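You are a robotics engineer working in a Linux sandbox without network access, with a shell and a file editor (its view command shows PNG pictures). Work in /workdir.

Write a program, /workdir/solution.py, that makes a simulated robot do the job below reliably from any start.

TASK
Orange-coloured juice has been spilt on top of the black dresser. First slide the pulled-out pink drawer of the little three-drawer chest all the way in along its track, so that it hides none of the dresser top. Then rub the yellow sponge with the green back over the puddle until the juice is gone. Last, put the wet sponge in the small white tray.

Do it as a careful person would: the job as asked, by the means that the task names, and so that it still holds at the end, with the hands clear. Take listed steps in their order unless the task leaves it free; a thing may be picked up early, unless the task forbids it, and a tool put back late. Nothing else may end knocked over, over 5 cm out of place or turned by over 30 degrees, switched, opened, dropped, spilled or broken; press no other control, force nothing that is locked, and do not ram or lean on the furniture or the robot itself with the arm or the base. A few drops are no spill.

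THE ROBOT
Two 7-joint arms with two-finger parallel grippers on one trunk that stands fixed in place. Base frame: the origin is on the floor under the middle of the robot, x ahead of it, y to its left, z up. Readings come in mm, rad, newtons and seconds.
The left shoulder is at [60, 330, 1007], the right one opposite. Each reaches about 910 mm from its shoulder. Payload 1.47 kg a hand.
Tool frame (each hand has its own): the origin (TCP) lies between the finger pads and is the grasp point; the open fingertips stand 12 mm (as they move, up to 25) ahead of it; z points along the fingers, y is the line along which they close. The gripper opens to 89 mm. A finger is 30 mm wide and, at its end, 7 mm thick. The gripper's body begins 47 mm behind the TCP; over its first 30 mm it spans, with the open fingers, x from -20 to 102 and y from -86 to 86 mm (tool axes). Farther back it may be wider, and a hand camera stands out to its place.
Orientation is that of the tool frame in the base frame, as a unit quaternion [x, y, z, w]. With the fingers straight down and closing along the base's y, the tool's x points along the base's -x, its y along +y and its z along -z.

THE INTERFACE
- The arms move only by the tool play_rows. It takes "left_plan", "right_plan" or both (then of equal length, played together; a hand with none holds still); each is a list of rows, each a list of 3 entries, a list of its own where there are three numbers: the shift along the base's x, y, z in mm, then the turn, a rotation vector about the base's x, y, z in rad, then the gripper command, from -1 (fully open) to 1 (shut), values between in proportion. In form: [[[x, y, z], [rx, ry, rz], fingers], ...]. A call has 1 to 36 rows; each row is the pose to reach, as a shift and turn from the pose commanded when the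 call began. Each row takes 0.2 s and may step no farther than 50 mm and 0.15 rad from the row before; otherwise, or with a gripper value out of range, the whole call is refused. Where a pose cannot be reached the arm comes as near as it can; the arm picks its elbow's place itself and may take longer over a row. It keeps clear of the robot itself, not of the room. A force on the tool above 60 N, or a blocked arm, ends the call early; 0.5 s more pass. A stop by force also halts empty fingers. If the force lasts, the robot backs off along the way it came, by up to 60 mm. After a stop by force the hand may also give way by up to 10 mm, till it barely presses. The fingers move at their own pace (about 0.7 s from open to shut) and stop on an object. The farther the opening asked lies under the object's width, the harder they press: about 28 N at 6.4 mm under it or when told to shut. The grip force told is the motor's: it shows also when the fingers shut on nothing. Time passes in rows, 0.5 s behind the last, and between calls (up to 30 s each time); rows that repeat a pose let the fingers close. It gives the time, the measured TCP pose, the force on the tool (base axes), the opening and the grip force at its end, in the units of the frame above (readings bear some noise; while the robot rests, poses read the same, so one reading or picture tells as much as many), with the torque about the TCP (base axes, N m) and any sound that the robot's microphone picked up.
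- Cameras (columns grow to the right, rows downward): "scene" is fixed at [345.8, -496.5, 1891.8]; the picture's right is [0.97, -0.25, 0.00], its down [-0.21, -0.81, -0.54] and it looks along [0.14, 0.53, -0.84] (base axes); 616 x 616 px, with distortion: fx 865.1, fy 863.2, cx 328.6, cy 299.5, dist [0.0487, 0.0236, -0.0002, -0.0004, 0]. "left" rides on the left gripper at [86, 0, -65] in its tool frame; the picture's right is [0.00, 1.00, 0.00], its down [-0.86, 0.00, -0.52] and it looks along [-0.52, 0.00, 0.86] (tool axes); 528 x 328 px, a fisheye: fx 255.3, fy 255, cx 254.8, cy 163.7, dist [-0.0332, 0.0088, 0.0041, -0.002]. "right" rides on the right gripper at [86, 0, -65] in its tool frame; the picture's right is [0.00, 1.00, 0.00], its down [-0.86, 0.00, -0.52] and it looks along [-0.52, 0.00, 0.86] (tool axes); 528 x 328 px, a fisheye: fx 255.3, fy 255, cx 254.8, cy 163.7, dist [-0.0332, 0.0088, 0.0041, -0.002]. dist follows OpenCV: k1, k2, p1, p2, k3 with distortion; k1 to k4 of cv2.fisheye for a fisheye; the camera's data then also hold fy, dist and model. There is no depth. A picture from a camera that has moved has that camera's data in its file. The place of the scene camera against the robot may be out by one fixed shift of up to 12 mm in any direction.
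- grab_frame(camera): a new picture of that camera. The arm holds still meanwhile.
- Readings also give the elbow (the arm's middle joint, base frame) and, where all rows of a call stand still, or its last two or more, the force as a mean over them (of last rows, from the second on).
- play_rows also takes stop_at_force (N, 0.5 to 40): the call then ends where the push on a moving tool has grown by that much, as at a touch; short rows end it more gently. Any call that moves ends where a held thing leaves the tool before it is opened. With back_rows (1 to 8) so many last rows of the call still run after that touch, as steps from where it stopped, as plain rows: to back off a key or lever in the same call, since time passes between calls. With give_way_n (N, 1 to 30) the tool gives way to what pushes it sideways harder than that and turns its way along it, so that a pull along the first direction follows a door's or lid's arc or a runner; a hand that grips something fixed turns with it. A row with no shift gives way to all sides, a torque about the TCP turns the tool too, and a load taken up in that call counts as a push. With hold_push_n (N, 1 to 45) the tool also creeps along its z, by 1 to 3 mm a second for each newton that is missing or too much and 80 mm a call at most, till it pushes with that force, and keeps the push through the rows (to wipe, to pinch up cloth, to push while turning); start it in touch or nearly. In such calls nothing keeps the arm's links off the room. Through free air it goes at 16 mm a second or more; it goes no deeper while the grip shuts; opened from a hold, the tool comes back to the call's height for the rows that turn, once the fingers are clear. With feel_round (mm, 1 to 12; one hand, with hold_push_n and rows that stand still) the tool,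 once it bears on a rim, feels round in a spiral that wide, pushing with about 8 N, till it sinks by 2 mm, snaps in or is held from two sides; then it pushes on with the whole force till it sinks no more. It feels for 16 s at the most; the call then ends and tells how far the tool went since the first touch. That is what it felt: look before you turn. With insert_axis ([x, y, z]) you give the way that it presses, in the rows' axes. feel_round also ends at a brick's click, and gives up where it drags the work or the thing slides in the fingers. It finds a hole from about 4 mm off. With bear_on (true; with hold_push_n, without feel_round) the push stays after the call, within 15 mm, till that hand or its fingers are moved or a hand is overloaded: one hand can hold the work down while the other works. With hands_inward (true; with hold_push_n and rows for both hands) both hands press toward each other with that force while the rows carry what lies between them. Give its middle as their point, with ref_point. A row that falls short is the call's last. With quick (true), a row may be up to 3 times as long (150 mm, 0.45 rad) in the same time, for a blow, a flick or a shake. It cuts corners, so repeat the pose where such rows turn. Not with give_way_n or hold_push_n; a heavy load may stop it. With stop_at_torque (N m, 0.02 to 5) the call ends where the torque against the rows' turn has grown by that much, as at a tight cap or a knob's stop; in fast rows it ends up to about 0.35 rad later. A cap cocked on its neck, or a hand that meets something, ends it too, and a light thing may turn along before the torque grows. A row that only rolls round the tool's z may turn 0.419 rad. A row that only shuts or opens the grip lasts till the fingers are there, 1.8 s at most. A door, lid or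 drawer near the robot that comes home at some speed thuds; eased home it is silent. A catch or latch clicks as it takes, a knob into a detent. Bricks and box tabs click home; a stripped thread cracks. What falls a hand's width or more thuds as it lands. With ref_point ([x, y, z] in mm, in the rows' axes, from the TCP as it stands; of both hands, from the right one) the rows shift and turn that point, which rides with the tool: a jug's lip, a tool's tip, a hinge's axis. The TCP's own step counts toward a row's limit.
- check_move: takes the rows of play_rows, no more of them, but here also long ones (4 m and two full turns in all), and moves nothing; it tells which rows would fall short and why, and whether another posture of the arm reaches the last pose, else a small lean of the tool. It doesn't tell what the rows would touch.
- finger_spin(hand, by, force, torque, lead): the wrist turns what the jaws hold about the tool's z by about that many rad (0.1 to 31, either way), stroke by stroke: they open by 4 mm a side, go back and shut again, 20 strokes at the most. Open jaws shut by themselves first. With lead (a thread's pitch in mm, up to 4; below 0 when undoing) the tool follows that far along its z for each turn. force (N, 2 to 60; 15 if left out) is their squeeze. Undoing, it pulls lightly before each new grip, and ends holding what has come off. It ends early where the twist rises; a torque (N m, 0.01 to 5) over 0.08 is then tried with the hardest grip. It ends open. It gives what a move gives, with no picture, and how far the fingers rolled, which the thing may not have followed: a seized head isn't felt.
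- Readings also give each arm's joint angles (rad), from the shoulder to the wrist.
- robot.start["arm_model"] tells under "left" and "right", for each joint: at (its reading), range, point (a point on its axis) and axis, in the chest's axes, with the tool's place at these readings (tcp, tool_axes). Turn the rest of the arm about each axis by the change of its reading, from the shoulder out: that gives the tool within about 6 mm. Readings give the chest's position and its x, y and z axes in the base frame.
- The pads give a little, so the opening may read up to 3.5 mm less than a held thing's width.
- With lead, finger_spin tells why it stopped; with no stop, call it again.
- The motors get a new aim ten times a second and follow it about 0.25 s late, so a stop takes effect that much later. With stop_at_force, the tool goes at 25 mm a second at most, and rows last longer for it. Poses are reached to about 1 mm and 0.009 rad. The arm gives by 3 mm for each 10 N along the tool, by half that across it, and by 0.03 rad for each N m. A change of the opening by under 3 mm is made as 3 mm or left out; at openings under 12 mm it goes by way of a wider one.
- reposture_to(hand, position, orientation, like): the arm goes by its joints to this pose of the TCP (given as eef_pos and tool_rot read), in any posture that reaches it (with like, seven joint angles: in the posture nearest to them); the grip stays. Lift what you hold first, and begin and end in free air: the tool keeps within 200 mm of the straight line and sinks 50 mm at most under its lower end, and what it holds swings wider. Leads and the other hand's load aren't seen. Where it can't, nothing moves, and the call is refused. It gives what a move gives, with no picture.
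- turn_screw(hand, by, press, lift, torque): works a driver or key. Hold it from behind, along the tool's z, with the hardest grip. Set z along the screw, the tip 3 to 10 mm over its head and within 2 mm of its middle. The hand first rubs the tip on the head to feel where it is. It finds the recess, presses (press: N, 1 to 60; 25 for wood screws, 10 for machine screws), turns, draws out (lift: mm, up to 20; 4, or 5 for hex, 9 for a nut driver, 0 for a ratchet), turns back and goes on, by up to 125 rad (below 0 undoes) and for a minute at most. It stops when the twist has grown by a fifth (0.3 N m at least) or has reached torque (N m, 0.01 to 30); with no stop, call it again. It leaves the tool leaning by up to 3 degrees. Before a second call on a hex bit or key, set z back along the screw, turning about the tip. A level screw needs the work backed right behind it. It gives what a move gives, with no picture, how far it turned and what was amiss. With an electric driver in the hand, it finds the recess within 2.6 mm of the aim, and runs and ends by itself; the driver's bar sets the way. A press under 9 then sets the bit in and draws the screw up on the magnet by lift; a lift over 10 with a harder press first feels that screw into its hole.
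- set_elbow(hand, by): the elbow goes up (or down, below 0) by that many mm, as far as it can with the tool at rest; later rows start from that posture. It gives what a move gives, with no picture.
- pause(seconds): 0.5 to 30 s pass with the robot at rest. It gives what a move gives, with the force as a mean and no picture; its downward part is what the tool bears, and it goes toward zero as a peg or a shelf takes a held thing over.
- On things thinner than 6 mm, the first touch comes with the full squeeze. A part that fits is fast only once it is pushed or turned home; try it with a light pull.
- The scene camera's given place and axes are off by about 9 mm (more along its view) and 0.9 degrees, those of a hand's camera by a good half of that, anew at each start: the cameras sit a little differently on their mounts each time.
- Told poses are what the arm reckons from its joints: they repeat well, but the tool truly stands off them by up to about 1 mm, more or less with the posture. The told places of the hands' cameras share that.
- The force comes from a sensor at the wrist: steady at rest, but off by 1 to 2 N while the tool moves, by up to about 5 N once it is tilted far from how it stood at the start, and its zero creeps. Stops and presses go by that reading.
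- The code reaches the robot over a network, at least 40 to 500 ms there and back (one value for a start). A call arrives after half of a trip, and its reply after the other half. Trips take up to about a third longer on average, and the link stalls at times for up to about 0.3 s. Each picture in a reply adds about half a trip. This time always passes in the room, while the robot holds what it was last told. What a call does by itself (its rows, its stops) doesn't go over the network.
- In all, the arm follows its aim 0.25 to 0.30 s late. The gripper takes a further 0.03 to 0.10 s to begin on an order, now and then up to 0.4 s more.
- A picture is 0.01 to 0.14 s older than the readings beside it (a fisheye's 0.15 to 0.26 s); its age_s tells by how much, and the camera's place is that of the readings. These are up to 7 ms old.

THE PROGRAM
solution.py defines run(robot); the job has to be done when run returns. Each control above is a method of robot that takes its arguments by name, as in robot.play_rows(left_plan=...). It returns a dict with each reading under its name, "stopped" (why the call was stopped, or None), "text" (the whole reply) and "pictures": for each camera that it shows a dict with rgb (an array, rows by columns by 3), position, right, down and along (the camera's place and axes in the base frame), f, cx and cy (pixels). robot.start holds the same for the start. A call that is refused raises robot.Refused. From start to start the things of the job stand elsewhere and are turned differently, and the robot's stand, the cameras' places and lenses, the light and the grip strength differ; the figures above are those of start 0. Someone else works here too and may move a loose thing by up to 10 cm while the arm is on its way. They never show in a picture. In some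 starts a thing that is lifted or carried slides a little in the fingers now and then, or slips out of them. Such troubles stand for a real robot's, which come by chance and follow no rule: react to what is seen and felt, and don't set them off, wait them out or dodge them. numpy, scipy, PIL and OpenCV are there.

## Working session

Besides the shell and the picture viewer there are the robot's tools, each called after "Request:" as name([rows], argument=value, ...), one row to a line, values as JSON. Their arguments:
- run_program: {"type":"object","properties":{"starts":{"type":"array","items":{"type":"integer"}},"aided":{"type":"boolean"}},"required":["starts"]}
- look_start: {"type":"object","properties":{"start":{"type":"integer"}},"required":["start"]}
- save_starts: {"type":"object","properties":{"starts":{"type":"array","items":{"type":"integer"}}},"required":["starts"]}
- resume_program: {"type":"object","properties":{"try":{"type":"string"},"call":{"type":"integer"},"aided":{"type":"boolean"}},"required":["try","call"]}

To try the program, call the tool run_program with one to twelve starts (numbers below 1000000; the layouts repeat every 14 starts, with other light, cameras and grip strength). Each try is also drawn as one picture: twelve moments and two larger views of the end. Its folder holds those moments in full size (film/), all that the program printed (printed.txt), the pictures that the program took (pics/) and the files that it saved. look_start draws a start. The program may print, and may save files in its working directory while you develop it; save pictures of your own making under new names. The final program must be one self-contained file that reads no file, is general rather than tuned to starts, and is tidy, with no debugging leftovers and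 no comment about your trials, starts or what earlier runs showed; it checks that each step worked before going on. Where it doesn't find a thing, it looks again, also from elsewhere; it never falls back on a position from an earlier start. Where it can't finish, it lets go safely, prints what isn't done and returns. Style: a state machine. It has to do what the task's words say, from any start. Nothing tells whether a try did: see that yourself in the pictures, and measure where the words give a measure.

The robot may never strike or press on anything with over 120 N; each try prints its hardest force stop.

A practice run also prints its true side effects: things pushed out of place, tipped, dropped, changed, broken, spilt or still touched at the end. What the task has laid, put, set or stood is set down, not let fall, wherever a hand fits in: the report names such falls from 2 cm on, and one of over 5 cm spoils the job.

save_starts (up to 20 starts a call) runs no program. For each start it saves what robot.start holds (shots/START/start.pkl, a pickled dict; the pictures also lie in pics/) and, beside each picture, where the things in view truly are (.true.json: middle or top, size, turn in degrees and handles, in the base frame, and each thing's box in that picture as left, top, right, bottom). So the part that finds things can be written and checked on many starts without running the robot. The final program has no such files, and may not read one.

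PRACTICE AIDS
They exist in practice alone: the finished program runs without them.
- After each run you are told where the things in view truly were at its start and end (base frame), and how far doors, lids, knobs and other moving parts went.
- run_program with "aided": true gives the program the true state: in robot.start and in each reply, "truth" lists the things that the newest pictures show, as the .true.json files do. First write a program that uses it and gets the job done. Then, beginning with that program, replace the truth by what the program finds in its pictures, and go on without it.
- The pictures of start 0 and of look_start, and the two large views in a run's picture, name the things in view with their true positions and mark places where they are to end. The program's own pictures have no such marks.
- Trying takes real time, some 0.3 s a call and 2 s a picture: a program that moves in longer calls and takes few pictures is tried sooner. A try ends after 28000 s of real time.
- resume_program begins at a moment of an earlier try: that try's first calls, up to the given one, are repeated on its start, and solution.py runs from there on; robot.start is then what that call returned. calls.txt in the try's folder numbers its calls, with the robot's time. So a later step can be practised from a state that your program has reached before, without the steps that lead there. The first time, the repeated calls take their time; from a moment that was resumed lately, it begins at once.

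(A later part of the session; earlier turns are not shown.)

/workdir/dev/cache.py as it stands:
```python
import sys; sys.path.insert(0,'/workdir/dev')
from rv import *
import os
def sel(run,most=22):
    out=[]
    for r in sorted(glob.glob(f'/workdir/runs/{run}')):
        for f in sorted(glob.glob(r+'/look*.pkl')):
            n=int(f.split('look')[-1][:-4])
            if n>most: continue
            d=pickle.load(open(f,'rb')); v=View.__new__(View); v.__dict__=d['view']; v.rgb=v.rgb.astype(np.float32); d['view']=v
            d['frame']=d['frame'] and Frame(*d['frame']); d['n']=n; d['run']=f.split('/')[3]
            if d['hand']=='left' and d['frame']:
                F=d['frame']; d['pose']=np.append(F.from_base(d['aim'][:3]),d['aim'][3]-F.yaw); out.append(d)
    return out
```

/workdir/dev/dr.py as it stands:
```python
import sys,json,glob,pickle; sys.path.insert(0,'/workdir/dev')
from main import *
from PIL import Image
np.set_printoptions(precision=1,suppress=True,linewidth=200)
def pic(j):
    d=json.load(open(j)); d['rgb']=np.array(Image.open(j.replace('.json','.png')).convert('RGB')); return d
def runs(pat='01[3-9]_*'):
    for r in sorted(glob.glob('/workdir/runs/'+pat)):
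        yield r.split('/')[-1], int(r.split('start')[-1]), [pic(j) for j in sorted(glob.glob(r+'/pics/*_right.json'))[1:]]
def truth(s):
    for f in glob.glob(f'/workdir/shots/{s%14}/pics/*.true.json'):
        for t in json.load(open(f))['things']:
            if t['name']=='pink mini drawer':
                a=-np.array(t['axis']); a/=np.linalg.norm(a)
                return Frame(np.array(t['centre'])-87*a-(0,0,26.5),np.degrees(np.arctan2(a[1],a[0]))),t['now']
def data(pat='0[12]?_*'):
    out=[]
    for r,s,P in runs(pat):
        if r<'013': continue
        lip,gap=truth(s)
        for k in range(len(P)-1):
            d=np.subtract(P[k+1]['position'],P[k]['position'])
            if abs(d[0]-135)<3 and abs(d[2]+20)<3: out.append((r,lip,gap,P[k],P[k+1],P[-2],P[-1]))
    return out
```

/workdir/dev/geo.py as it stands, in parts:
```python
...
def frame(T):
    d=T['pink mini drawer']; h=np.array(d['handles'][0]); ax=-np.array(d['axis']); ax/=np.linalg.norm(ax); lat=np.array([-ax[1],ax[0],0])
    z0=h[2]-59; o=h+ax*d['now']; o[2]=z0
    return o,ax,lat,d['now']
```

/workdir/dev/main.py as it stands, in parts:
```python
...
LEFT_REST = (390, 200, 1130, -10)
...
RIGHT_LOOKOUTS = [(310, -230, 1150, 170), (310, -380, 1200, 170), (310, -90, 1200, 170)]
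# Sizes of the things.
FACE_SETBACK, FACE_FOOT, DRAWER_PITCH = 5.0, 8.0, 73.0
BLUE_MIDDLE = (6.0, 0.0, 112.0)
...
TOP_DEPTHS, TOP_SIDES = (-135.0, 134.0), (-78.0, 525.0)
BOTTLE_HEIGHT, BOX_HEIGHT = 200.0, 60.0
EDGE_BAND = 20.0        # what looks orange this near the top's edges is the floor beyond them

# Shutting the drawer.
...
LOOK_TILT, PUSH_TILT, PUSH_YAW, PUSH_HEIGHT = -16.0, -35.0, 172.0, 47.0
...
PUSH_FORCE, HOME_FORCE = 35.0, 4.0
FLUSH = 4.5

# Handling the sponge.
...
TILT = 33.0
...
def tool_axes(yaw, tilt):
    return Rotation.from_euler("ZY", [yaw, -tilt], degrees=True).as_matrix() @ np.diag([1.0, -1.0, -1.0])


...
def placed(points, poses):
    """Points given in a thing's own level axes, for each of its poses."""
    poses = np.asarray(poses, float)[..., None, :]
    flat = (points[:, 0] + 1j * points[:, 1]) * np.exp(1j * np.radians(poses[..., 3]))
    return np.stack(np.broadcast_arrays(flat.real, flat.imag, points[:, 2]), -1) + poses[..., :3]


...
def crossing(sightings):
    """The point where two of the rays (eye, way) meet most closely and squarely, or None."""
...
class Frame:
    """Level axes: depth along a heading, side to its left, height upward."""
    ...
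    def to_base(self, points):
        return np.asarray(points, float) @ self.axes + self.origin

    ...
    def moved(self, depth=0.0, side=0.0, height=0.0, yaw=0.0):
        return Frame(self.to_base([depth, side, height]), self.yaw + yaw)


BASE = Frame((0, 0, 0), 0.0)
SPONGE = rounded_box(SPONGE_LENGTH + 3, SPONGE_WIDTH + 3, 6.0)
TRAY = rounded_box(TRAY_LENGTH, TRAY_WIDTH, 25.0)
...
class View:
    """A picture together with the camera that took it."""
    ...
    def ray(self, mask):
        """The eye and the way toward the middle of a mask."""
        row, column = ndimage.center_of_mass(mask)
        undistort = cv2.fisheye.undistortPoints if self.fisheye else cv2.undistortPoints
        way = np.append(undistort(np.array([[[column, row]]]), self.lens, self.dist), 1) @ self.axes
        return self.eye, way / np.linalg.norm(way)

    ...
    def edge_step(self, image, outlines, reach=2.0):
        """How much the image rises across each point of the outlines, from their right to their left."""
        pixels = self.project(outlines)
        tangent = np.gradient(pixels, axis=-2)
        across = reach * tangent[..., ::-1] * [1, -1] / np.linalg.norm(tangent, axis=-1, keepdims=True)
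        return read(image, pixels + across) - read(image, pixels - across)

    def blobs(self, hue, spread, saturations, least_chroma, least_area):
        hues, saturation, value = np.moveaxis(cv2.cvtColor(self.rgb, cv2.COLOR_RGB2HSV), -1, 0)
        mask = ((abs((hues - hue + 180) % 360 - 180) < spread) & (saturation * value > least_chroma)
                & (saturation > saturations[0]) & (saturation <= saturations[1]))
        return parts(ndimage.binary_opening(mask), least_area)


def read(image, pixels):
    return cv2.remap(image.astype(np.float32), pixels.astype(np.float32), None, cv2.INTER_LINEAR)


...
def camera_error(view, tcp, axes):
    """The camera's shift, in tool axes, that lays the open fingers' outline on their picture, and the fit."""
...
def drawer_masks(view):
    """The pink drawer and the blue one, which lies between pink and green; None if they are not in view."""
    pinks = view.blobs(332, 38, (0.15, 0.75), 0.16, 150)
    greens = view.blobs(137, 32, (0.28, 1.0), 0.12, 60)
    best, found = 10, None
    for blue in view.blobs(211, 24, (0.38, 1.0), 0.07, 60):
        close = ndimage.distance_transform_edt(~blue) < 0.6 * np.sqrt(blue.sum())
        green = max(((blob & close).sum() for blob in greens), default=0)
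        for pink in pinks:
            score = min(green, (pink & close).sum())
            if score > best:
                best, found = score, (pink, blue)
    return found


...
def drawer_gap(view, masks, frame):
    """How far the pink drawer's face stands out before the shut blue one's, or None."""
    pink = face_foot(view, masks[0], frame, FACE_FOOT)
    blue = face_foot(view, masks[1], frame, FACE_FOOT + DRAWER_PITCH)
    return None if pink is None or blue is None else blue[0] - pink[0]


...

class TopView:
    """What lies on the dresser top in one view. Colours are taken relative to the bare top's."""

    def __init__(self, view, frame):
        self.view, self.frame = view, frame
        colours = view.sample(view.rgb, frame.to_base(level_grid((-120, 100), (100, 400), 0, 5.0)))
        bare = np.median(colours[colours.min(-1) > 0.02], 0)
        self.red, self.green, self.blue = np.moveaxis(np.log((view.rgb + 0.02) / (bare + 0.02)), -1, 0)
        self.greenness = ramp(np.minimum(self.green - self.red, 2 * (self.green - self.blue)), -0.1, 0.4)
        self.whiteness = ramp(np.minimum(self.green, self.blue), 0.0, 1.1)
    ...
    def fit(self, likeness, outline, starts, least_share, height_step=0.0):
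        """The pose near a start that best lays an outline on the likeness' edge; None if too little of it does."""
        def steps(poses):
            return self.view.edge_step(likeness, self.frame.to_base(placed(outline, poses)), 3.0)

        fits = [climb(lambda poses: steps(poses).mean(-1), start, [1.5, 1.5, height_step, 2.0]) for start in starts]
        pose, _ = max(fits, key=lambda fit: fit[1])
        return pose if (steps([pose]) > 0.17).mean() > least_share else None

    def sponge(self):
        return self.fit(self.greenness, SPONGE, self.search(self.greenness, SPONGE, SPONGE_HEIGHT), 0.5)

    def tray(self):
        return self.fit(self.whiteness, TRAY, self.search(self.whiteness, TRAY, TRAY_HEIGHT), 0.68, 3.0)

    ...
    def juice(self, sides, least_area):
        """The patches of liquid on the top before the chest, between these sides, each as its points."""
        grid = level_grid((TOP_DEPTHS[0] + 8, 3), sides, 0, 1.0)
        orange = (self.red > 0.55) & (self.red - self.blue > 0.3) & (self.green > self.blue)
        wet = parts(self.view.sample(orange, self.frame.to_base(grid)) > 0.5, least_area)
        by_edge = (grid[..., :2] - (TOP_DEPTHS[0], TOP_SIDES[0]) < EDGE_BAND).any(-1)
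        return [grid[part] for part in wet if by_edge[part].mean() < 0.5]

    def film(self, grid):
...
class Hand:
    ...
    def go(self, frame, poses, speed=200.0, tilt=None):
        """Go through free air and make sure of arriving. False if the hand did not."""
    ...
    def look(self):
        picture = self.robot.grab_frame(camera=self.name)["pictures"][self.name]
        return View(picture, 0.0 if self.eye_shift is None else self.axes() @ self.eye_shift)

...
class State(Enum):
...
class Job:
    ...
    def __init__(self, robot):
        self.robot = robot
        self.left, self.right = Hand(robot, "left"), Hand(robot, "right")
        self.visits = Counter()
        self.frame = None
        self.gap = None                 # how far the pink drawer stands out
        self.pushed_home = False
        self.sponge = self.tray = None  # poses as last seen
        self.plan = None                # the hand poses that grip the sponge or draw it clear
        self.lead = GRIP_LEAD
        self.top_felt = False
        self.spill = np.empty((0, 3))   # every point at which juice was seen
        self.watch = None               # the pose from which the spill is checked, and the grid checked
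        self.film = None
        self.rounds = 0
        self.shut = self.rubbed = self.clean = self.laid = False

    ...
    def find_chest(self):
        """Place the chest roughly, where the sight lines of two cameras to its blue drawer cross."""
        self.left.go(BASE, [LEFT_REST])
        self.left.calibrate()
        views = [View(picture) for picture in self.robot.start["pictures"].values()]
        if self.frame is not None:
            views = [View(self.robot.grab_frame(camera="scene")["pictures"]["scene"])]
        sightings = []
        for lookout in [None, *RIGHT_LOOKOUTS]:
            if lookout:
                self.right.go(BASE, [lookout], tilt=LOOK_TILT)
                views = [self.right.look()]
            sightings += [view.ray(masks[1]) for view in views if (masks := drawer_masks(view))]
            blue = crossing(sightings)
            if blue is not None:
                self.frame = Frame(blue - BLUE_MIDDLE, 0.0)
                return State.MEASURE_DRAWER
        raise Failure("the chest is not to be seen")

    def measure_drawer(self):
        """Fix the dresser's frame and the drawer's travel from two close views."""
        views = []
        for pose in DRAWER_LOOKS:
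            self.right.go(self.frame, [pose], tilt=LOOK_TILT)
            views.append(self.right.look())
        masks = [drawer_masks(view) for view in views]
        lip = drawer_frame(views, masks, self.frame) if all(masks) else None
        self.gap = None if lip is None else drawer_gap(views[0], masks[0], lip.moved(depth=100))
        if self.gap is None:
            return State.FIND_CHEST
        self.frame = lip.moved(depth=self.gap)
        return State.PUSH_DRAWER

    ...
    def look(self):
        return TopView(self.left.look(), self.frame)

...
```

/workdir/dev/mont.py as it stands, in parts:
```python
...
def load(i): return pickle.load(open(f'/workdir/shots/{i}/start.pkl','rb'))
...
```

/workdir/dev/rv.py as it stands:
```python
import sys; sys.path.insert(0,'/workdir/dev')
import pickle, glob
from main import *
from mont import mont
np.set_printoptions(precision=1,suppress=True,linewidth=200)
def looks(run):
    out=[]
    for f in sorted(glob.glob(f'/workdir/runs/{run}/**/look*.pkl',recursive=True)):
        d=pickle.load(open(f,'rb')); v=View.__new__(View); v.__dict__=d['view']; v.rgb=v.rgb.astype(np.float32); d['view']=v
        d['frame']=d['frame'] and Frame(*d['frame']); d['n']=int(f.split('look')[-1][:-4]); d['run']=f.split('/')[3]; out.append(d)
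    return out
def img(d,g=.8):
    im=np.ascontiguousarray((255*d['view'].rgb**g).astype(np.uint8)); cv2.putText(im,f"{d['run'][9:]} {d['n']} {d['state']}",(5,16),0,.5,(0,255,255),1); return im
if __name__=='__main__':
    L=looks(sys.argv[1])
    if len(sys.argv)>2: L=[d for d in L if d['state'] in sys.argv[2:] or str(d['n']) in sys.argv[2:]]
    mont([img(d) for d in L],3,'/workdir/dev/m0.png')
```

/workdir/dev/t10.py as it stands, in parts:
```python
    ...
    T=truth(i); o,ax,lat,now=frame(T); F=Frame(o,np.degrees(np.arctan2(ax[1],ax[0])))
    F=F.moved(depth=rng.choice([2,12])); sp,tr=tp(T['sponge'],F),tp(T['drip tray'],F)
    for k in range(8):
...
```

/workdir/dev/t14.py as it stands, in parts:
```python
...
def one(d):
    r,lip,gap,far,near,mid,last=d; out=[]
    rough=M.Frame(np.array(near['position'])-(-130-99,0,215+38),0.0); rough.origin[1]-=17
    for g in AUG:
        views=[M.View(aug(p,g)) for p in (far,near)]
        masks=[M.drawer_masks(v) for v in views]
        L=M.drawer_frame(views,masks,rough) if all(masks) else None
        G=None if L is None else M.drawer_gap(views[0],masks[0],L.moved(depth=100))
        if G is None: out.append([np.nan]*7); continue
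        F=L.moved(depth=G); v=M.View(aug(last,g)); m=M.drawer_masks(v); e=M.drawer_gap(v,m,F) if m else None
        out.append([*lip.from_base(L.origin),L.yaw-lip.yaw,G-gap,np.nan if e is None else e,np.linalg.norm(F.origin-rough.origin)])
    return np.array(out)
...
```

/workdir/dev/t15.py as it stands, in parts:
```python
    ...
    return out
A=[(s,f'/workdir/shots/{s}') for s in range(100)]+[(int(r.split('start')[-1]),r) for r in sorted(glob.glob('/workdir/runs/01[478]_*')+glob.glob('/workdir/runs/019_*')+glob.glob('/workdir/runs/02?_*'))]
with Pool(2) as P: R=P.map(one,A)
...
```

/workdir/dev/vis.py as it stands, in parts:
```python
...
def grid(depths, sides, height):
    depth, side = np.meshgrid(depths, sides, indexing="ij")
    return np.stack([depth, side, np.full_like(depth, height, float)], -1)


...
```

```bash
cd /workdir/dev && python3 - <<'E'
s=open('main.py').read()
def rep(a,b):
    global s
    assert s.count(a)==1,a
    s=s.replace(a,b)
rep("view.blobs(332, 38, (0.15, 0.75), 0.16, 150)","view.blobs(327, 43, (0.15, 0.75), 0.16, 150)")
rep('''        sightings = []
        for lookout in [None, *RIGHT_LOOKOUTS]:
            if lookout:
                self.right.go(BASE, [lookout], tilt=LOOK_TILT)
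                views = [self.right.look()]
            sightings += [view.ray(masks[1]) for view in views if (masks := drawer_masks(view))]
            blue = crossing(sightings)
            if blue is not None:
                self.frame = Frame(blue - BLUE_MIDDLE, 0.0)
                return State.MEASURE_DRAWER
''','''        self.sightings.clear()
        for lookout in [None, *RIGHT_LOOKOUTS]:
            if lookout:
                self.right.go(BASE, [lookout], tilt=LOOK_TILT)
                views = [self.right.look()]
            if self.sight_chest(views):
                return State.MEASURE_DRAWER
''')
rep('''        """Place the chest roughly, where the sight lines of two cameras to its blue drawer cross."""
''','''        """Look for the chest with all cameras, and if need be from further places."""
''')
rep('''    def measure_drawer(self):
        """Fix the dresser's frame and the drawer's travel from two close views."""
''','''    def sight_chest(self, views):
        """Place the chest roughly, where the sight lines to its blue drawer cross. False while they do not."""
        self.sightings += [view.ray(masks[1]) for view in views if (masks := drawer_masks(view))]
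        blue = crossing(self.sightings)
        if blue is not None:
            self.frame = Frame(blue - BLUE_MIDDLE, 0.0)
        return blue is not None

    def measure_drawer(self):
        """Fix the dresser's frame and how far the drawer stands out from two close views, which have to agree."""
''')
rep('''            views.append(self.right.look())
''','''            views.append(self.right.look())
            self.sight_chest(views[-1:])
''')
rep('''        self.gap = None if lip is None else drawer_gap(views[0], masks[0], lip.moved(depth=100))
        if self.gap is None:
            return State.FIND_CHEST
        self.frame = lip.moved(depth=self.gap)
''','''        if lip is None:
            return State.FIND_CHEST
        far, near = (drawer_gap(view, mask, lip.moved(depth=100)) for view, mask in zip(views, masks))
        if far is None or near is None or max(abs(far - near), far - DRAWER_TRAVEL) > GAP_TOLERANCE:
            return State.FIND_CHEST
        self.gap, self.frame = far, lip.moved(depth=far)
''')
rep("FACE_SETBACK, FACE_FOOT, DRAWER_PITCH = 5.0, 8.0, 73.0","FACE_SETBACK, FACE_FOOT, DRAWER_PITCH, DRAWER_TRAVEL = 5.0, 8.0, 73.0, 120.0")
rep("FLUSH = 4.5\n","GAP_TOLERANCE, FLUSH = 12.0, 4.5\n")
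rep('''        self.frame = None
''','''        self.sightings = []             # rays toward the blue drawer
        self.frame = None
''')
open('main.py','w').write(s)
E
sed -i 's/np.linalg.norm(F.origin-rough.origin)\])/(M.drawer_gap(views[1],masks[1],L.moved(depth=100)) or np.nan)-G])/' t14.py; python3 t14.py main all
```

```text
100 [ 5.   2.9  3.8  0.8  1.3  0.7 -0.3] [0.  0.9 1.6 2.1 1.6 1.8 1.5 2.6]
101 [ 3.4 -3.3  0.5  0.2  0.5  1.6  2.2] [0.  0.5 1.2 1.2 0.4 1.7 1.4 1.6]
102 [ 0.7 -1.3  6.6  0.2 -0.3  0.3  0.2] [0.  1.7 0.8 2.1 0.7 1.8 0.4 2.7]
103 [-17.3   3.9   4.5  -0.4   1.6   2.    2. ] [0.  1.5 0.8 1.1 0.7 3.2 0.7 1. ]
104 [-1.3 -2.4  0.4 -0.2  2.   2.3  1.3] [0.  0.3 0.6 1.  0.6 1.4 2.  1. ]
105 [ -2.9 -12.4   9.3   0.6   0.8   0.8  -1. ] [0.  0.9 3.6 1.4 1.2 0.9 3.  1.2]
106 [-4.8  0.   2.7 -0.4  1.4  2.3  0.8] [0.  0.5 0.9 0.9 1.7 1.2 0.4 0.9]
107 [10.2  1.  -5.8  0.2  1.7  2.1  2. ] [0.  1.6 2.3 2.  1.6 0.6 1.1 3.6]
108 [-4.5  1.5  5.8  0.2  1.   1.   0.8] [0.  0.7 1.1 3.2 0.6 1.5 0.8 3. ]
109 [-0.6 -2.1  4.3  0.   0.5  0.4  0.4] [0.  0.8 1.8 1.6 1.2 nan 1.1 1.5]
110 [10.8 -2.1 -0.5  0.2  0.5 -0.4 -1. ] [0.  1.1 1.3 3.6 1.4 0.9 0.6 2.3]
111 [-8.6 -1.1  5.7  0.4  0.9  1.2  2.3] [0.  0.8 2.5 1.  1.  2.5 0.7 2.5]
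112 [ 1.1 -2.8  1.  -0.5  0.4  0.   0.4] [0.  1.5 1.4 2.3 1.  1.6 0.6 1.7]
113 [-2.3 -4.5 -4.3 -0.3  1.3  3.4  3.7] [0.  0.6 1.3 0.4 1.2 1.6 0.3 0.6]
16 [ 0.4 -0.5  2.5  0.2  2.   1.3  0.9] [0.  1.5 1.5 2.3 1.7 1.1 1.6 3.7]
17 [-0.5 -1.6  2.2 -0.2  0.7  1.   0.9] [0.  0.7 2.6 1.6 1.3 1.3 1.4 1.8]
18 [ 2.8  0.9  0.6  0.1 -1.8  0.5  0.5] [0.  1.4 nan 2.2 3.8 0.9 4.8 3.9]
19 [-4.5 -6.6  0.  -0.1  0.8  2.5  3. ] [0.  0.5 0.7 1.4 0.5 1.5 1.5 3.1]
20 [ 5.  -4.8 -5.7  0.3  1.2  1.9  2.5] [0.  0.3 0.3 0.9 0.4 2.8 0.3 1.6]
21 [-8.1 -2.2 -4.2  0.1  1.6  2.3  2.3] [0.  0.5 1.5 1.4 2.  nan 1.2 2.4]
22 [-6.3 -4.2  1.4 -0.3  0.7  1.1  1. ] [0.  1.2 0.8 1.1 1.1 1.8 1.4 2.8]
23 [ 4.9  3.  -4.4 -0.3 -0.1  1.5  1.1] [0.  3.  0.8 1.3 4.6 2.3 1.2 7.1]
24 [ 2.6 -4.  -1.7 -0.   0.3  1.7  2.2] [0.  1.  0.8 1.  0.8 2.2 1.  1.5]
25 [ 3.  -1.6  3.6 -0.1 -0.9  0.3  0.6] [0.  2.8 1.6 2.7 0.5 1.9 0.6 2.4]
27 [ 4.2  1.2  0.2  0.4 -0.4  1.1  1.8] [0.  1.8 2.1 1.5 1.6 1.2 1.9 2.9]
17 [-0.7 -1.5  2.8 -0.4  0.1  0.5  1. ] [0.  0.7 2.1 2.  3.7 1.7 1.3 1.4]
19 [-4.2 -5.9 -1.  -0.3  1.6  2.7  3.4] [0.  0.7 1.  1.6 2.1 1.3 1.  3.2]
30 [ 0.6  1.5  1.  -0.2 -0.3  1.   1.8] [0.  1.  0.4 0.9 0.9 1.  0.7 1.5]
114 [ 0.7 -4.  -1.   0.1  0.2  1.1  1.1] [0.  0.5 0.8 0.9 2.3 2.1 1.  2.1]
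115 [-6.2 -2.9  6.5 -0.1  0.   1.3  0.6] [0.  1.  1.  0.7 1.1 1.1 1.1 2. ]
116 [-0.3 -6.3  2.  -0.1  2.6  2.5  0.6] [0.  1.1 1.1 1.1 1.3 1.3 1.8 2.3]
117 [-0.5 -4.7  3.2 -0.3 -0.3  1.1  1.2] [0.  1.  0.3 0.8 0.3 1.1 0.7 3. ]
118 [-1.  -1.5  1.5  1.2  0.2  1.7  1.9] [0.  0.6 1.8 1.7 1.6 1.5 0.9 1.1]
119 [ 5.7 -2.1 -2.8 -0.4 -0.1  0.3 -0.3] [0.  0.5 0.4 1.9 0.8 1.  0.4 2.1]
120 [ 15.8  -6.3 -14.6   0.   -0.9   1.3   2.2] [0.  0.3 1.1 0.5 0.5 2.1 1.4 1.7]
121 [-2.  -3.   0.9 -0.3  1.9  1.7  0.6] [0.  1.  1.5 1.3 1.8 0.8 1.7 1.6]
122 [ 9.2 -5.9 -8.4  0.2  2.2  2.5  1.3] [0.  1.3 1.1 0.4 0.5 2.8 1.1 1.1]
123 [-0.7 -2.2 -3.5  0.3 -0.4  0.8  0.1] [0.  1.1 1.6 1.  0.3 1.8 0.5 4. ]
124 [ 0.1 -2.7  1.7  0.7  0.5  1.1  0.6] [0.  1.4 2.1 1.2 0.7 1.3 0.5 0.8]
125 [-2.1  0.7 -9.4  0.4  1.6  1.7  1.6] [0.  1.7 2.7 2.6 1.9 1.8 1.2 3.7]
126 [-2.1  0.5 -4.5  0.7  2.3  2.3  1.6] [0.  1.8 2.3 1.1 1.4 2.2 0.7 2.5]
127 [-0.8 -1.7  8.3  0.7  1.1  0.4 -0.5] [0.  0.2 2.3 1.8 0.9 2.3 1.1 1.7]
128 [-3.3 -1.4  2.3  0.4 -0.3  1.6  1.7] [0.  0.9 1.3 0.8 1.1 3.3 1.3 1.7]
129 [-1.6 -1.4 -1.4 -0.1 -1.1 -0.5 -0.5] [0.  0.7 0.5 1.7 0.9 0.8 1.  3. ]
130 [ 0.6 -3.2  4.8  0.4  3.1  2.4  0.2] [0.  1.4 1.9 2.  1.7 0.8 2.7 2.8]
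131 [10.3 -0.7 -2.3  0.1 -0.7 -0.   0.5] [0.  1.9 1.6 2.5 1.5 1.1 1.4 2. ]
132 [-8.6 -0.7  1.4  0.6  0.3  1.4  1.2] [0.  0.4 0.9 1.8 1.1 1.7 1.6 2.2]
133 [ 1.3 -5.9  8.   0.  -0.8  0.3 -0.1] [0.  1.1 1.7 2.4 2.4 0.9 1.  3.3]
133 [ 1.1 -8.2  8.   0.1 -1.   0.5  0.3] [0.  0.5 4.  2.  1.3 4.7 1.  2.6]
134 [-2.3 -3.7  2.7 -0.3  0.1  0.2 -0.2] [0.  0.7 1.5 1.2 0.6 2.1 1.9 3. ]
135 [ 8.7 -2.6 -8.3  0.   0.6  1.9  1.9] [0.  2.3 0.9 2.9 4.  2.  1.4 2. ]
138 [-5.  -2.8  7.9  0.1 -0.2  0.5  0.1] [0.  1.8 1.4 1.3 1.7 3.1 1.9 1.2]
139 [-0.6  0.7  0.8 -0.7 -0.1  0.7  0.9] [0.  3.7 0.9 3.3 2.6 1.8 0.8 1.5]
sd [5.6 2.9 4.8 0.4 1.  0.9 1. ] mean [ 0.1 -2.3  0.7  0.1  0.6  1.2  1. ] max [17.9 13.6 15.1  1.4  5.1  3.5  5.4]
```

```bash
cd /workdir/dev && python3 t15.py main; cat > t16.py <<'E'
import sys; sys.path.insert(0,'/workdir/dev')
from dr import *
from multiprocessing import Pool
cv2.setNumThreads(1)
AUG=[(1,1,1),(1.2,1.2,1.2),(.75,.75,.75),(.94,1,1.06),(1.05,1,.92)]
def aug(p,g): return {**p,'rgb':np.clip(p['rgb']*np.array(g),0,255).astype(np.uint8)}
def thing(s,n):
    for f in glob.glob(f'/workdir/shots/{s%14}/pics/*.true.json'):
        for t in json.load(open(f))['things']:
            if t['name']==n: return np.array(t['centre'])
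def share(t,like,outline,pose):
    if pose is None: return 0
    return (t.view.edge_step(like,t.frame.to_base(placed(outline,[pose])),3.0)>0.17).mean()
def one(r):
    s=int(r.split('start')[-1]); lip,gap=truth(s); F=lip.moved(depth=gap+5)
    P=[pic(j) for j in sorted(glob.glob(r+'/pics/*_left.json'))[1:]]
    sh,fit=camera_error(View(P[0]),np.array(LEFT_REST[:3],float),tool_axes(LEFT_REST[3],TILT))
    e=tool_axes(-5+F.yaw,TILT)@sh; rows=[]
    for g in AUG:
        t=TopView(View(aug(P[1],g),e),F); sp,tr=t.sponge(),t.tray(); j=max([0]+[len(x) for x in t.juice(TOP_SIDES,300)])
        u=TopView(View(aug(P[-1],g),e),F); sp2,tr2=u.sponge(),u.tray()
        err=lambda p,n: 99 if p is None else np.linalg.norm((F.to_base(p[:3])-thing(s,n))[:2])
        rows.append([share(t,t.greenness,SPONGE,sp),share(t,t.whiteness,TRAY,tr),share(u,u.greenness,SPONGE,sp2),share(u,u.whiteness,TRAY,tr2),j/1e4,err(sp,'sponge'),err(tr,'drip tray')])
    rows=np.array(rows)
    return f"{r[-3:]} n{len(P)} fit {fit:.2f} shares "+' '.join('%.2f'%x for x in rows[:,:5].min(0))+' err %.1f %.1f'%tuple(rows[:,5:].max(0))
with Pool(2) as Q:
    for o in Q.map(one,sorted(glob.glob('/workdir/runs/'+sys.argv[1]))): print(o)
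E
time python3 t16.py '01[78]_*'
```

```text
(1, 1, 1) seen 375 crossed 129 of 136 min [-29. -24. -25.] max [32. 33. 27.] false []
(1.2, 1.2, 1.2) seen 376 crossed 129 of 136 min [-29. -24. -25.] max [32. 33. 27.] false [(66, [('left', 486)])]
(0.94, 1, 1.06) seen 373 crossed 129 of 136 min [-29. -24. -25.] max [32. 34. 27.] false []
(1.05, 1, 0.92) seen 376 crossed 128 of 136 min [-29. -25. -26.] max [33. 34. 27.] false [(66, [('left', 486)])]
114 n13 fit 0.74 shares 1.00 0.77 1.00 0.73 0.58 err 6.3 5.3
115 n10 fit 0.86 shares 1.00 0.93 1.00 0.92 0.64 err 3.6 3.9
116 n12 fit 0.87 shares 1.00 1.00 1.00 1.00 0.56 err 1.9 1.7
117 n12 fit 0.85 shares 1.00 0.95 1.00 0.94 0.59 err 2.1 0.4
118 n10 fit 0.77 shares 1.00 1.00 1.00 1.00 0.54 err 1.7 3.0
119 n10 fit 0.86 shares 1.00 1.00 1.00 1.00 0.66 err 2.4 3.2
120 n10 fit 0.84 shares 1.00 1.00 1.00 1.00 0.63 err 3.9 2.4
121 n10 fit 0.84 shares 1.00 1.00 1.00 1.00 0.63 err 2.1 0.9
122 n10 fit 0.67 shares 0.87 1.00 1.00 1.00 0.65 err 2.9 1.3
123 n10 fit 0.81 shares 1.00 1.00 1.00 1.00 0.63 err 2.5 3.2
124 n15 fit 0.76 shares 1.00 1.00 1.00 1.00 0.65 err 4.0 1.6
125 n10 fit 0.80 shares 1.00 1.00 1.00 1.00 0.64 err 3.7 5.1
126 n10 fit 0.79 shares 1.00 0.81 1.00 0.80 0.65 err 1.4 1.9
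127 n12 fit 0.81 shares 1.00 1.00 1.00 1.00 0.55 err 2.1 2.1
128 n12 fit 0.79 shares 1.00 0.79 1.00 0.78 0.63 err 1.6 1.1
129 n11 fit 0.86 shares 1.00 0.96 1.00 0.94 0.54 err 3.6 2.6
130 n12 fit 0.80 shares 1.00 1.00 1.00 1.00 0.65 err 3.7 3.5
131 n12 fit 0.85 shares 1.00 1.00 1.00 0.98 0.70 err 2.3 1.5
132 n10 fit 0.81 shares 1.00 1.00 1.00 1.00 0.63 err 2.5 2.1
133 n10 fit 0.83 shares 1.00 1.00 1.00 1.00 0.66 err 2.3 1.4
134 n10 fit 0.84 shares 1.00 1.00 1.00 1.00 0.64 err 3.4 2.1
135 n10 fit 0.80 shares 1.00 1.00 1.00 1.00 0.63 err 2.0 1.4
138 n10 fit 0.79 shares 1.00 1.00 1.00 1.00 0.67 err 1.2 1.5
139 n10 fit 0.74 shares 1.00 1.00 1.00 1.00 0.66 err 1.8 2.1
real	0m25.633s
user	0m49.168s
sys	0m1.156s
```

```bash
cd /workdir/dev && python3 - <<'E'
s=open('main.py').read()
def rep(a,b):
    global s
    assert s.count(a)==1,a
    s=s.replace(a,b)
rep('''        return pose if (steps([pose]) > 0.17).mean() > least_share else None
''','''        weights = np.where(by_edge(placed(outline, pose)), 0.25, 1.0)
        return pose if np.average(steps([pose])[0] > 0.17, weights=weights) > least_share else None
''')
rep('''        by_edge = (grid[..., :2] - (TOP_DEPTHS[0], TOP_SIDES[0]) < EDGE_BAND).any(-1)
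        return [grid[part] for part in wet if by_edge[part].mean() < 0.5]
''','''        return [grid[part] for part in wet if by_edge(grid[part]).mean() < 0.5]
''')
rep('''class TopView:
''','''def by_edge(points):
    """Which points lie so near the top's front or right edge that the bright floor may show there."""
    return (points[..., :2] - (TOP_DEPTHS[0], TOP_SIDES[0]) < EDGE_BAND).any(-1)


class TopView:
''')
rep("EDGE_BAND = 20.0        # what looks orange this near the top's edges is the floor beyond them\n","EDGE_BAND = 20.0\n")
open('main.py','w').write(s)
E
cat > t17.py <<'E'
import sys; sys.path.insert(0,'/workdir/dev')
from cache import *
import main_018 as O
from multiprocessing import Pool
cv2.setNumThreads(1)
L=[d for d in sel('01[3-6]_*',40) if d['state']!='find_chest']
def one(i):
    d=L[i]; a=TopView(d['view'],d['frame']); b=O.TopView(d['view'],d['frame'])
    return [(d['run'],d['n'],d['state'],n,x,y) for n in ('sponge','tray') for x,y in [(getattr(a,n)(),getattr(b,n)())] if (x is None)!=(y is None)]
with Pool(2) as P: R=sum(P.map(one,range(len(L))),[])
print(len(L),'views; changed verdicts:'); [print(*r) for r in R]
E
time python3 t17.py; sed -i 's/return (t.view.edge_step(like,t.frame.to_base(placed(outline,\[pose\])),3.0)>0.17).mean()/return np.average(t.view.edge_step(like,t.frame.to_base(placed(outline,[pose])),3.0)[0]>0.17,weights=np.where(by_edge(placed(outline,pose)),.25,1))/' t16.py; python3 t16.py '01[78]_start1[12][4568]'; python3 /tmp/r124.py | tail -3
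```

```text
431 views; changed verdicts:
013_start100 15 approach_tray sponge [-78.4 274.9  31.   -0.5] None
013_start101 27 approach_tray sponge [-73.9 280.1  31.   -1. ] None
014_start112 11 approach_tray sponge [-81.8 252.   31.    4. ] None
015_start16 18 lay_in_tray sponge [-94.5 394.5  31.  -11.5] None
015_start16 18 lay_in_tray tray [-60.4 417.4  21.   72.5] None
015_start20 13 approach_sponge tray [-62.6 380.2  24.  -92.5] None
015_start20 20 approach_tray sponge [-81.  325.5  31.  -13.5] None
015_start22 13 approach_tray sponge [-69.  271.9  31.    2.5] None
015_start24 15 approach_tray sponge None [-103.9  271.9   31.    90. ]
016_start17 15 approach_tray sponge [-78.4 265.5  31.   -3. ] None
016_start30 18 lay_in_tray sponge [-105.   401.2   31.    -7. ] None
114 n13 fit 0.74 shares 1.00 0.86 1.00 0.83 0.58 err 6.3 5.3
115 n10 fit 0.86 shares 1.00 0.96 1.00 0.97 0.64 err 3.6 3.9
116 n12 fit 0.87 shares 1.00 1.00 1.00 1.00 0.56 err 1.9 1.7
118 n10 fit 0.77 shares 1.00 1.00 1.00 1.00 0.54 err 1.7 3.0
124 n15 fit 0.76 shares 1.00 1.00 1.00 1.00 0.65 err 4.0 1.6
125 n10 fit 0.80 shares 1.00 1.00 1.00 1.00 0.64 err 3.7 5.1
126 n10 fit 0.79 shares 1.00 0.94 1.00 0.94 0.65 err 1.4 1.9
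128 n12 fit 0.79 shares 1.00 0.91 1.00 0.92 0.63 err 1.6 1.1
129 [] (np.float32(0.023), array([-69.,  -2.,   0.]))
144 [] (np.float32(0.022), array([-4., -2.,  0.]))
159 [] (np.float32(0.038), array([-60.,  51.,   0.]))
real	1m20.125s
user	2m34.665s
sys	0m1.931s
```

```bash
cd /workdir && cp dev/main.py solution.py && awk 'length>120{print FILENAME": "FNR}' solution.py; python3 -c "import solution" && diff dev/main_018.py solution.py | grep -c '^[<>]'
```

```text
66
```

Request:
run_program(starts=[122,124,133])

```text
start 122: the program ran to its end; ended at 172 s after 70 calls; force stops 0; side effects: none; picture: runs/019_start122/film.png
truly, at the start (base frame, mm): pink mini drawer middle [602.0, -105.0, 905.0], slid to 116.2 (shut 0.0, open 120.0); sponge middle [514.0, 88.0, 895.0]; drip tray middle [584.0, 310.0, 891.0], turned 89.0 degrees; hair oil bottle middle [689.0, -722.0, 1041.0], turned -153.0 degrees; greeting cards box middle [685.0, -813.0, 1043.0], turned 179.0 degrees; ubtan jar lid middle [770.0, -682.0, 1006.0], turned -143.0 degrees; ubtan jar middle [770.0, -682.0, 986.0], turned -143.0 degrees; sweets box middle [798.0, -790.0, 988.0], turned 174.0 degrees; perfume bottle cap middle [827.0, -530.0, 1052.0], turned -98.0 degrees; perfume bottle middle [827.0, -530.0, 1009.0], turned -98.0 degrees; lashes box middle [483.0, 437.0, 908.0], turned -65.0 degrees; hair clip jaw middle [704.0, -89.0, 1171.0], turned to -0.0 degrees (shut 0.0, open 24.0); hair clip middle [716.0, -86.0, 1171.0], turned -72.0 degrees; hair clip jaw middle [553.0, -111.0, 898.0], turned to -0.0 degrees (shut 0.0, open 24.0); hair serum bottle cap middle [743.0, 319.0, 1050.0], turned -86.0 degrees; body lotion bottle cap middle [764.0, 94.0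, 1027.0], turned -81.0 degrees
truly, at the end (base frame, mm): pink mini drawer middle [722.0, -90.0, 905.0], slid to -0.0 (shut 0.0, open 120.0); sponge middle [584.0, 311.0, 899.0]; drip tray middle [584.0, 310.0, 891.0], turned 89.0 degrees; lashes box middle [483.0, 437.0, 908.0], turned -65.0 degrees; hair serum bottle cap middle [743.0, 319.0, 1050.0], turned -86.0 degrees; cold cream jar lid middle [554.0, 510.0, 931.0], turned -78.0 degrees; body lotion bottle cap middle [764.0, 94.0, 1027.0], turned -81.0 degrees; musk box middle [764.0, 186.0, 975.0], turned -84.0 degrees; hair serum bottle middle [743.0, 319.0, 965.0], turned -86.0 degrees; cold cream jar middle [554.0, 510.0, 906.0], turned -78.0 degrees; hair clip jaw middle [672.0, -96.0, 1044.0], turned to -0.0 degrees (shut 0.0, open 24.0); perfume bottle cap middle [662.0, 493.0, 994.0], turned -81.0 degrees; gold choker middle [462.0, 539.0, 883.0], turned -83.0 degrees; body lotion bottle middle [764.0, 94.0, 953.0], turned -81.0 degrees; hair clip jaw middle [708.0, -88.0, 1171.0], turned to -0.0 degrees (shut 0.0, open 24.0); bead bracelet middle [460.0, 556.0, 893.0], turned -83.0 degrees
truly, parts that move: pink mini drawer slides from 0 (shut) to 120 (open) mm: 116.2 at the start, -0 to 116.2 on the way, -0 at the end; hair clip jaw turns from 0 (shut) to 24 (open) degrees: -0 at the start, -0 to -0 on the way, -0 at the end; hair clip jaw turns from 0 (shut) to 24 (open) degrees: -0 at the start, -0 to -0 on the way, -0 at the end; hair clip jaw turns from 0 (shut) to 24 (open) degrees: -0 at the start, -0 to -0 on the way, -0 at the end; hair clip jaw turns from 0 (shut) to 24 (open) degrees: -0 at the start, -0 to -0 on the way, -0 at the end; green mini drawer slides from 0 (shut) to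 120 (open) mm: 0 at the start, 0 to 0 on the way, 0 at the end; hairpin tin lid turns from 0 (shut) to 110 (open) degrees: -0 at the start, -0 to -0 on the way, -0 at the end; blue mini drawer slides from 0 (shut) to 120 (open) mm: 0 at the start, 0 to 0 on the way, 0 at the end
The job is done.

start 124: the program ran to its end; ended at 161 s after 66 calls; force stops 0; side effects: none; picture: runs/019_start124/film.png
truly, at the start (base frame, mm): pink mini drawer middle [617.0, -236.0, 890.0], slid to 110.0 (shut 0.0, open 120.0); sponge middle [661.0, 10.0, 880.0]; drip tray middle [666.0, 181.0, 876.0], turned 91.0 degrees; hair clip jaw middle [567.0, -231.0, 883.0], turned to -0.0 degrees (shut 0.0, open 24.0); hair clip middle [579.0, -232.0, 883.0], turned -87.0 degrees; hair clip jaw middle [676.0, -240.0, 1029.0], turned to -0.0 degrees (shut 0.0, open 24.0); hair clip jaw middle [677.0, -239.0, 956.0], turned to -0.0 degrees (shut 0.0, open 24.0); hair clip jaw middle [713.0, -239.0, 1156.0], turned to -0.0 degrees (shut 0.0, open 24.0); bangle middle [652.0, -238.0, 883.0], turned -95.0 degrees; hair clip middle [726.0, -239.0, 1156.0], turned -83.0 degrees; green mini drawer middle [726.0, -244.0, 1036.0], slid to 0.0 (shut 0.0, open 120.0); receipt pad middle [742.0, -245.0, 1090.0], turned -87.0 degrees; hairpin tin middle [742.0, -241.0, 1114.0], turned -98.0 degrees; hairpin tin lid middle [742.0, -241.0, 1143.0], turned to -0.0 degrees (shut 0.0, open 110.0); blue mini drawer middle [726.0, -244.0, 963.0], slid to 0.0 (shut 0.0, open 120.0); lashes box middle [598.0, 319.0, 884.0], turned -66.0 degrees
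truly, at the end (base frame, mm): pink mini drawer middle [727.0, -244.0, 890.0], slid to 0.0 (shut 0.0, open 120.0); sponge middle [665.0, 182.0, 884.0]; drip tray middle [666.0, 181.0, 876.0], turned 91.0 degrees; lashes box middle [598.0, 319.0, 884.0], turned -66.0 degrees; gold choker middle [598.0, 423.0, 868.0], turned -94.0 degrees; cold cream jar lid middle [683.0, 377.0, 916.0], turned -89.0 degrees; bead bracelet middle [599.0, 441.0, 878.0], turned -94.0 degrees; hair clip jaw middle [677.0, -240.0, 1029.0], turned to -0.0 degrees (shut 0.0, open 24.0); cold cream jar middle [683.0, 377.0, 891.0], turned -89.0 degrees; hair clip jaw middle [714.0, -239.0, 1156.0], turned to -0.0 degrees (shut 0.0, open 24.0); hair clip jaw middle [677.0, -239.0, 956.0], turned to -0.0 degrees (shut 0.0, open 24.0); hair clip middle [726.0, -239.0, 1156.0], turned -83.0 degrees; perfume bottle cap middle [785.0, 340.0, 979.0], turned -92.0 degrees; green mini drawer middle [727.0, -244.0, 1036.0], slid to 0.0 (shut 0.0, open 120.0)
truly, parts that move: pink mini drawer slides from 0 (shut) to 120 (open) mm: 110 at the start, -0 to 110 on the way, 0 at the end; hair clip jaw turns from 0 (shut) to 24 (open) degrees: -0 at the start, -0 to -0 on the way, -0 at the end; hair clip jaw turns from 0 (shut) to 24 (open) degrees: -0 at the start, -0 to -0 on the way, -0 at the end; hair clip jaw turns from 0 (shut) to 24 (open) degrees: -0 at the start, -0 to -0 on the way, -0 at the end; hair clip jaw turns from 0 (shut) to 24 (open) degrees: -0 at the start, -0 to -0 on the way, -0 at the end; green mini drawer slides from 0 (shut) to 120 (open) mm: 0 at the start, 0 to 0 on the way, 0 at the end; hairpin tin lid turns from 0 (shut) to 110 (open) degrees: -0 at the start, -0 to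 -0 on the way, -0 at the end; blue mini drawer slides from 0 (shut) to 120 (open) mm: 0 at the start, 0 to 0 on the way, 0 at the end
The job is done.

start 133: the program ran to its end; ended at 151 s after 67 calls; force stops 0; side effects: none; picture: runs/019_start133/film.png
truly, at the start (base frame, mm): pink mini drawer middle [636.0, -260.0, 897.0], slid to 100.6 (shut 0.0, open 120.0); sponge middle [580.0, -30.0, 887.0]; drip tray middle [728.0, 156.0, 883.0], turned -93.0 degrees; lashes box middle [599.0, 296.0, 900.0], turned -76.0 degrees; greeting cards box middle [575.0, -970.0, 1035.0], turned 168.0 degrees
truly, at the end (base frame, mm): pink mini drawer middle [739.0, -266.0, 897.0], slid to 0.0 (shut 0.0, open 120.0); sponge middle [727.0, 155.0, 891.0]; drip tray middle [728.0, 156.0, 883.0], turned -93.0 degrees; lashes box middle [599.0, 296.0, 900.0], turned -76.0 degrees; gold choker middle [597.0, 400.0, 875.0], turned -94.0 degrees; bead bracelet middle [599.0, 418.0, 885.0], turned -94.0 degrees; cold cream jar lid middle [683.0, 355.0, 923.0], turned -89.0 degrees; cold cream jar middle [683.0, 355.0, 898.0], turned -89.0 degrees; hair clip jaw middle [689.0, -262.0, 1036.0], turned to -0.0 degrees (shut 0.0, open 24.0); lip gloss cap middle [628.0, 513.0, 951.0], turned -94.0 degrees; hair clip jaw middle [726.0, -261.0, 1163.0], turned to -0.0 degrees (shut 0.0, open 24.0); eyeshadow palette lid middle [678.0, 442.0, 916.0], turned to -0.0 degrees (shut 0.0, open 110.0); eyeshadow palette middle [678.0, 442.0, 907.0], turned -90.0 degrees; perfume bottle cap middle [786.0, 319.0, 986.0], turned -91.0 degrees; lip gloss cap middle [599.0, 544.0, 951.0], turned -94.0 degrees; eyeshadow palette lid middle [678.0, 444.0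, 900.0], turned to -0.0 degrees (shut 0.0, open 110.0)
truly, parts that move: pink mini drawer slides from 0 (shut) to 120 (open) mm: 100.6 at the start, -0 to 100.6 on the way, 0 at the end; eyeshadow palette lid turns from 0 (shut) to 110 (open) degrees: -0 at the start, -0 to -0 on the way, -0 at the end; eyeshadow palette lid turns from 0 (shut) to 110 (open) degrees: -0 at the start, -0 to -0 on the way, -0 at the end; eyeshadow palette lid turns from 0 (shut) to 110 (open) degrees: -0 at the start, -0 to -0 on the way, -0 at the end; hair clip jaw turns from 0 (shut) to 24 (open) degrees: -0 at the start, -0 to -0 on the way, -0 at the end; hair clip jaw turns from 0 (shut) to 24 (open) degrees: -0 at the start, -0 to -0 on the way, -0 at the end; hair clip jaw turns from 0 (shut) to 24 (open) degrees: -0 at the start, -0 to -0 on the way, -0 at the end; green mini drawer slides from 0 (shut) to 120 (open) mm: 0 at the start, 0 to 0 on the way, 0 at the end
The job is done.
```

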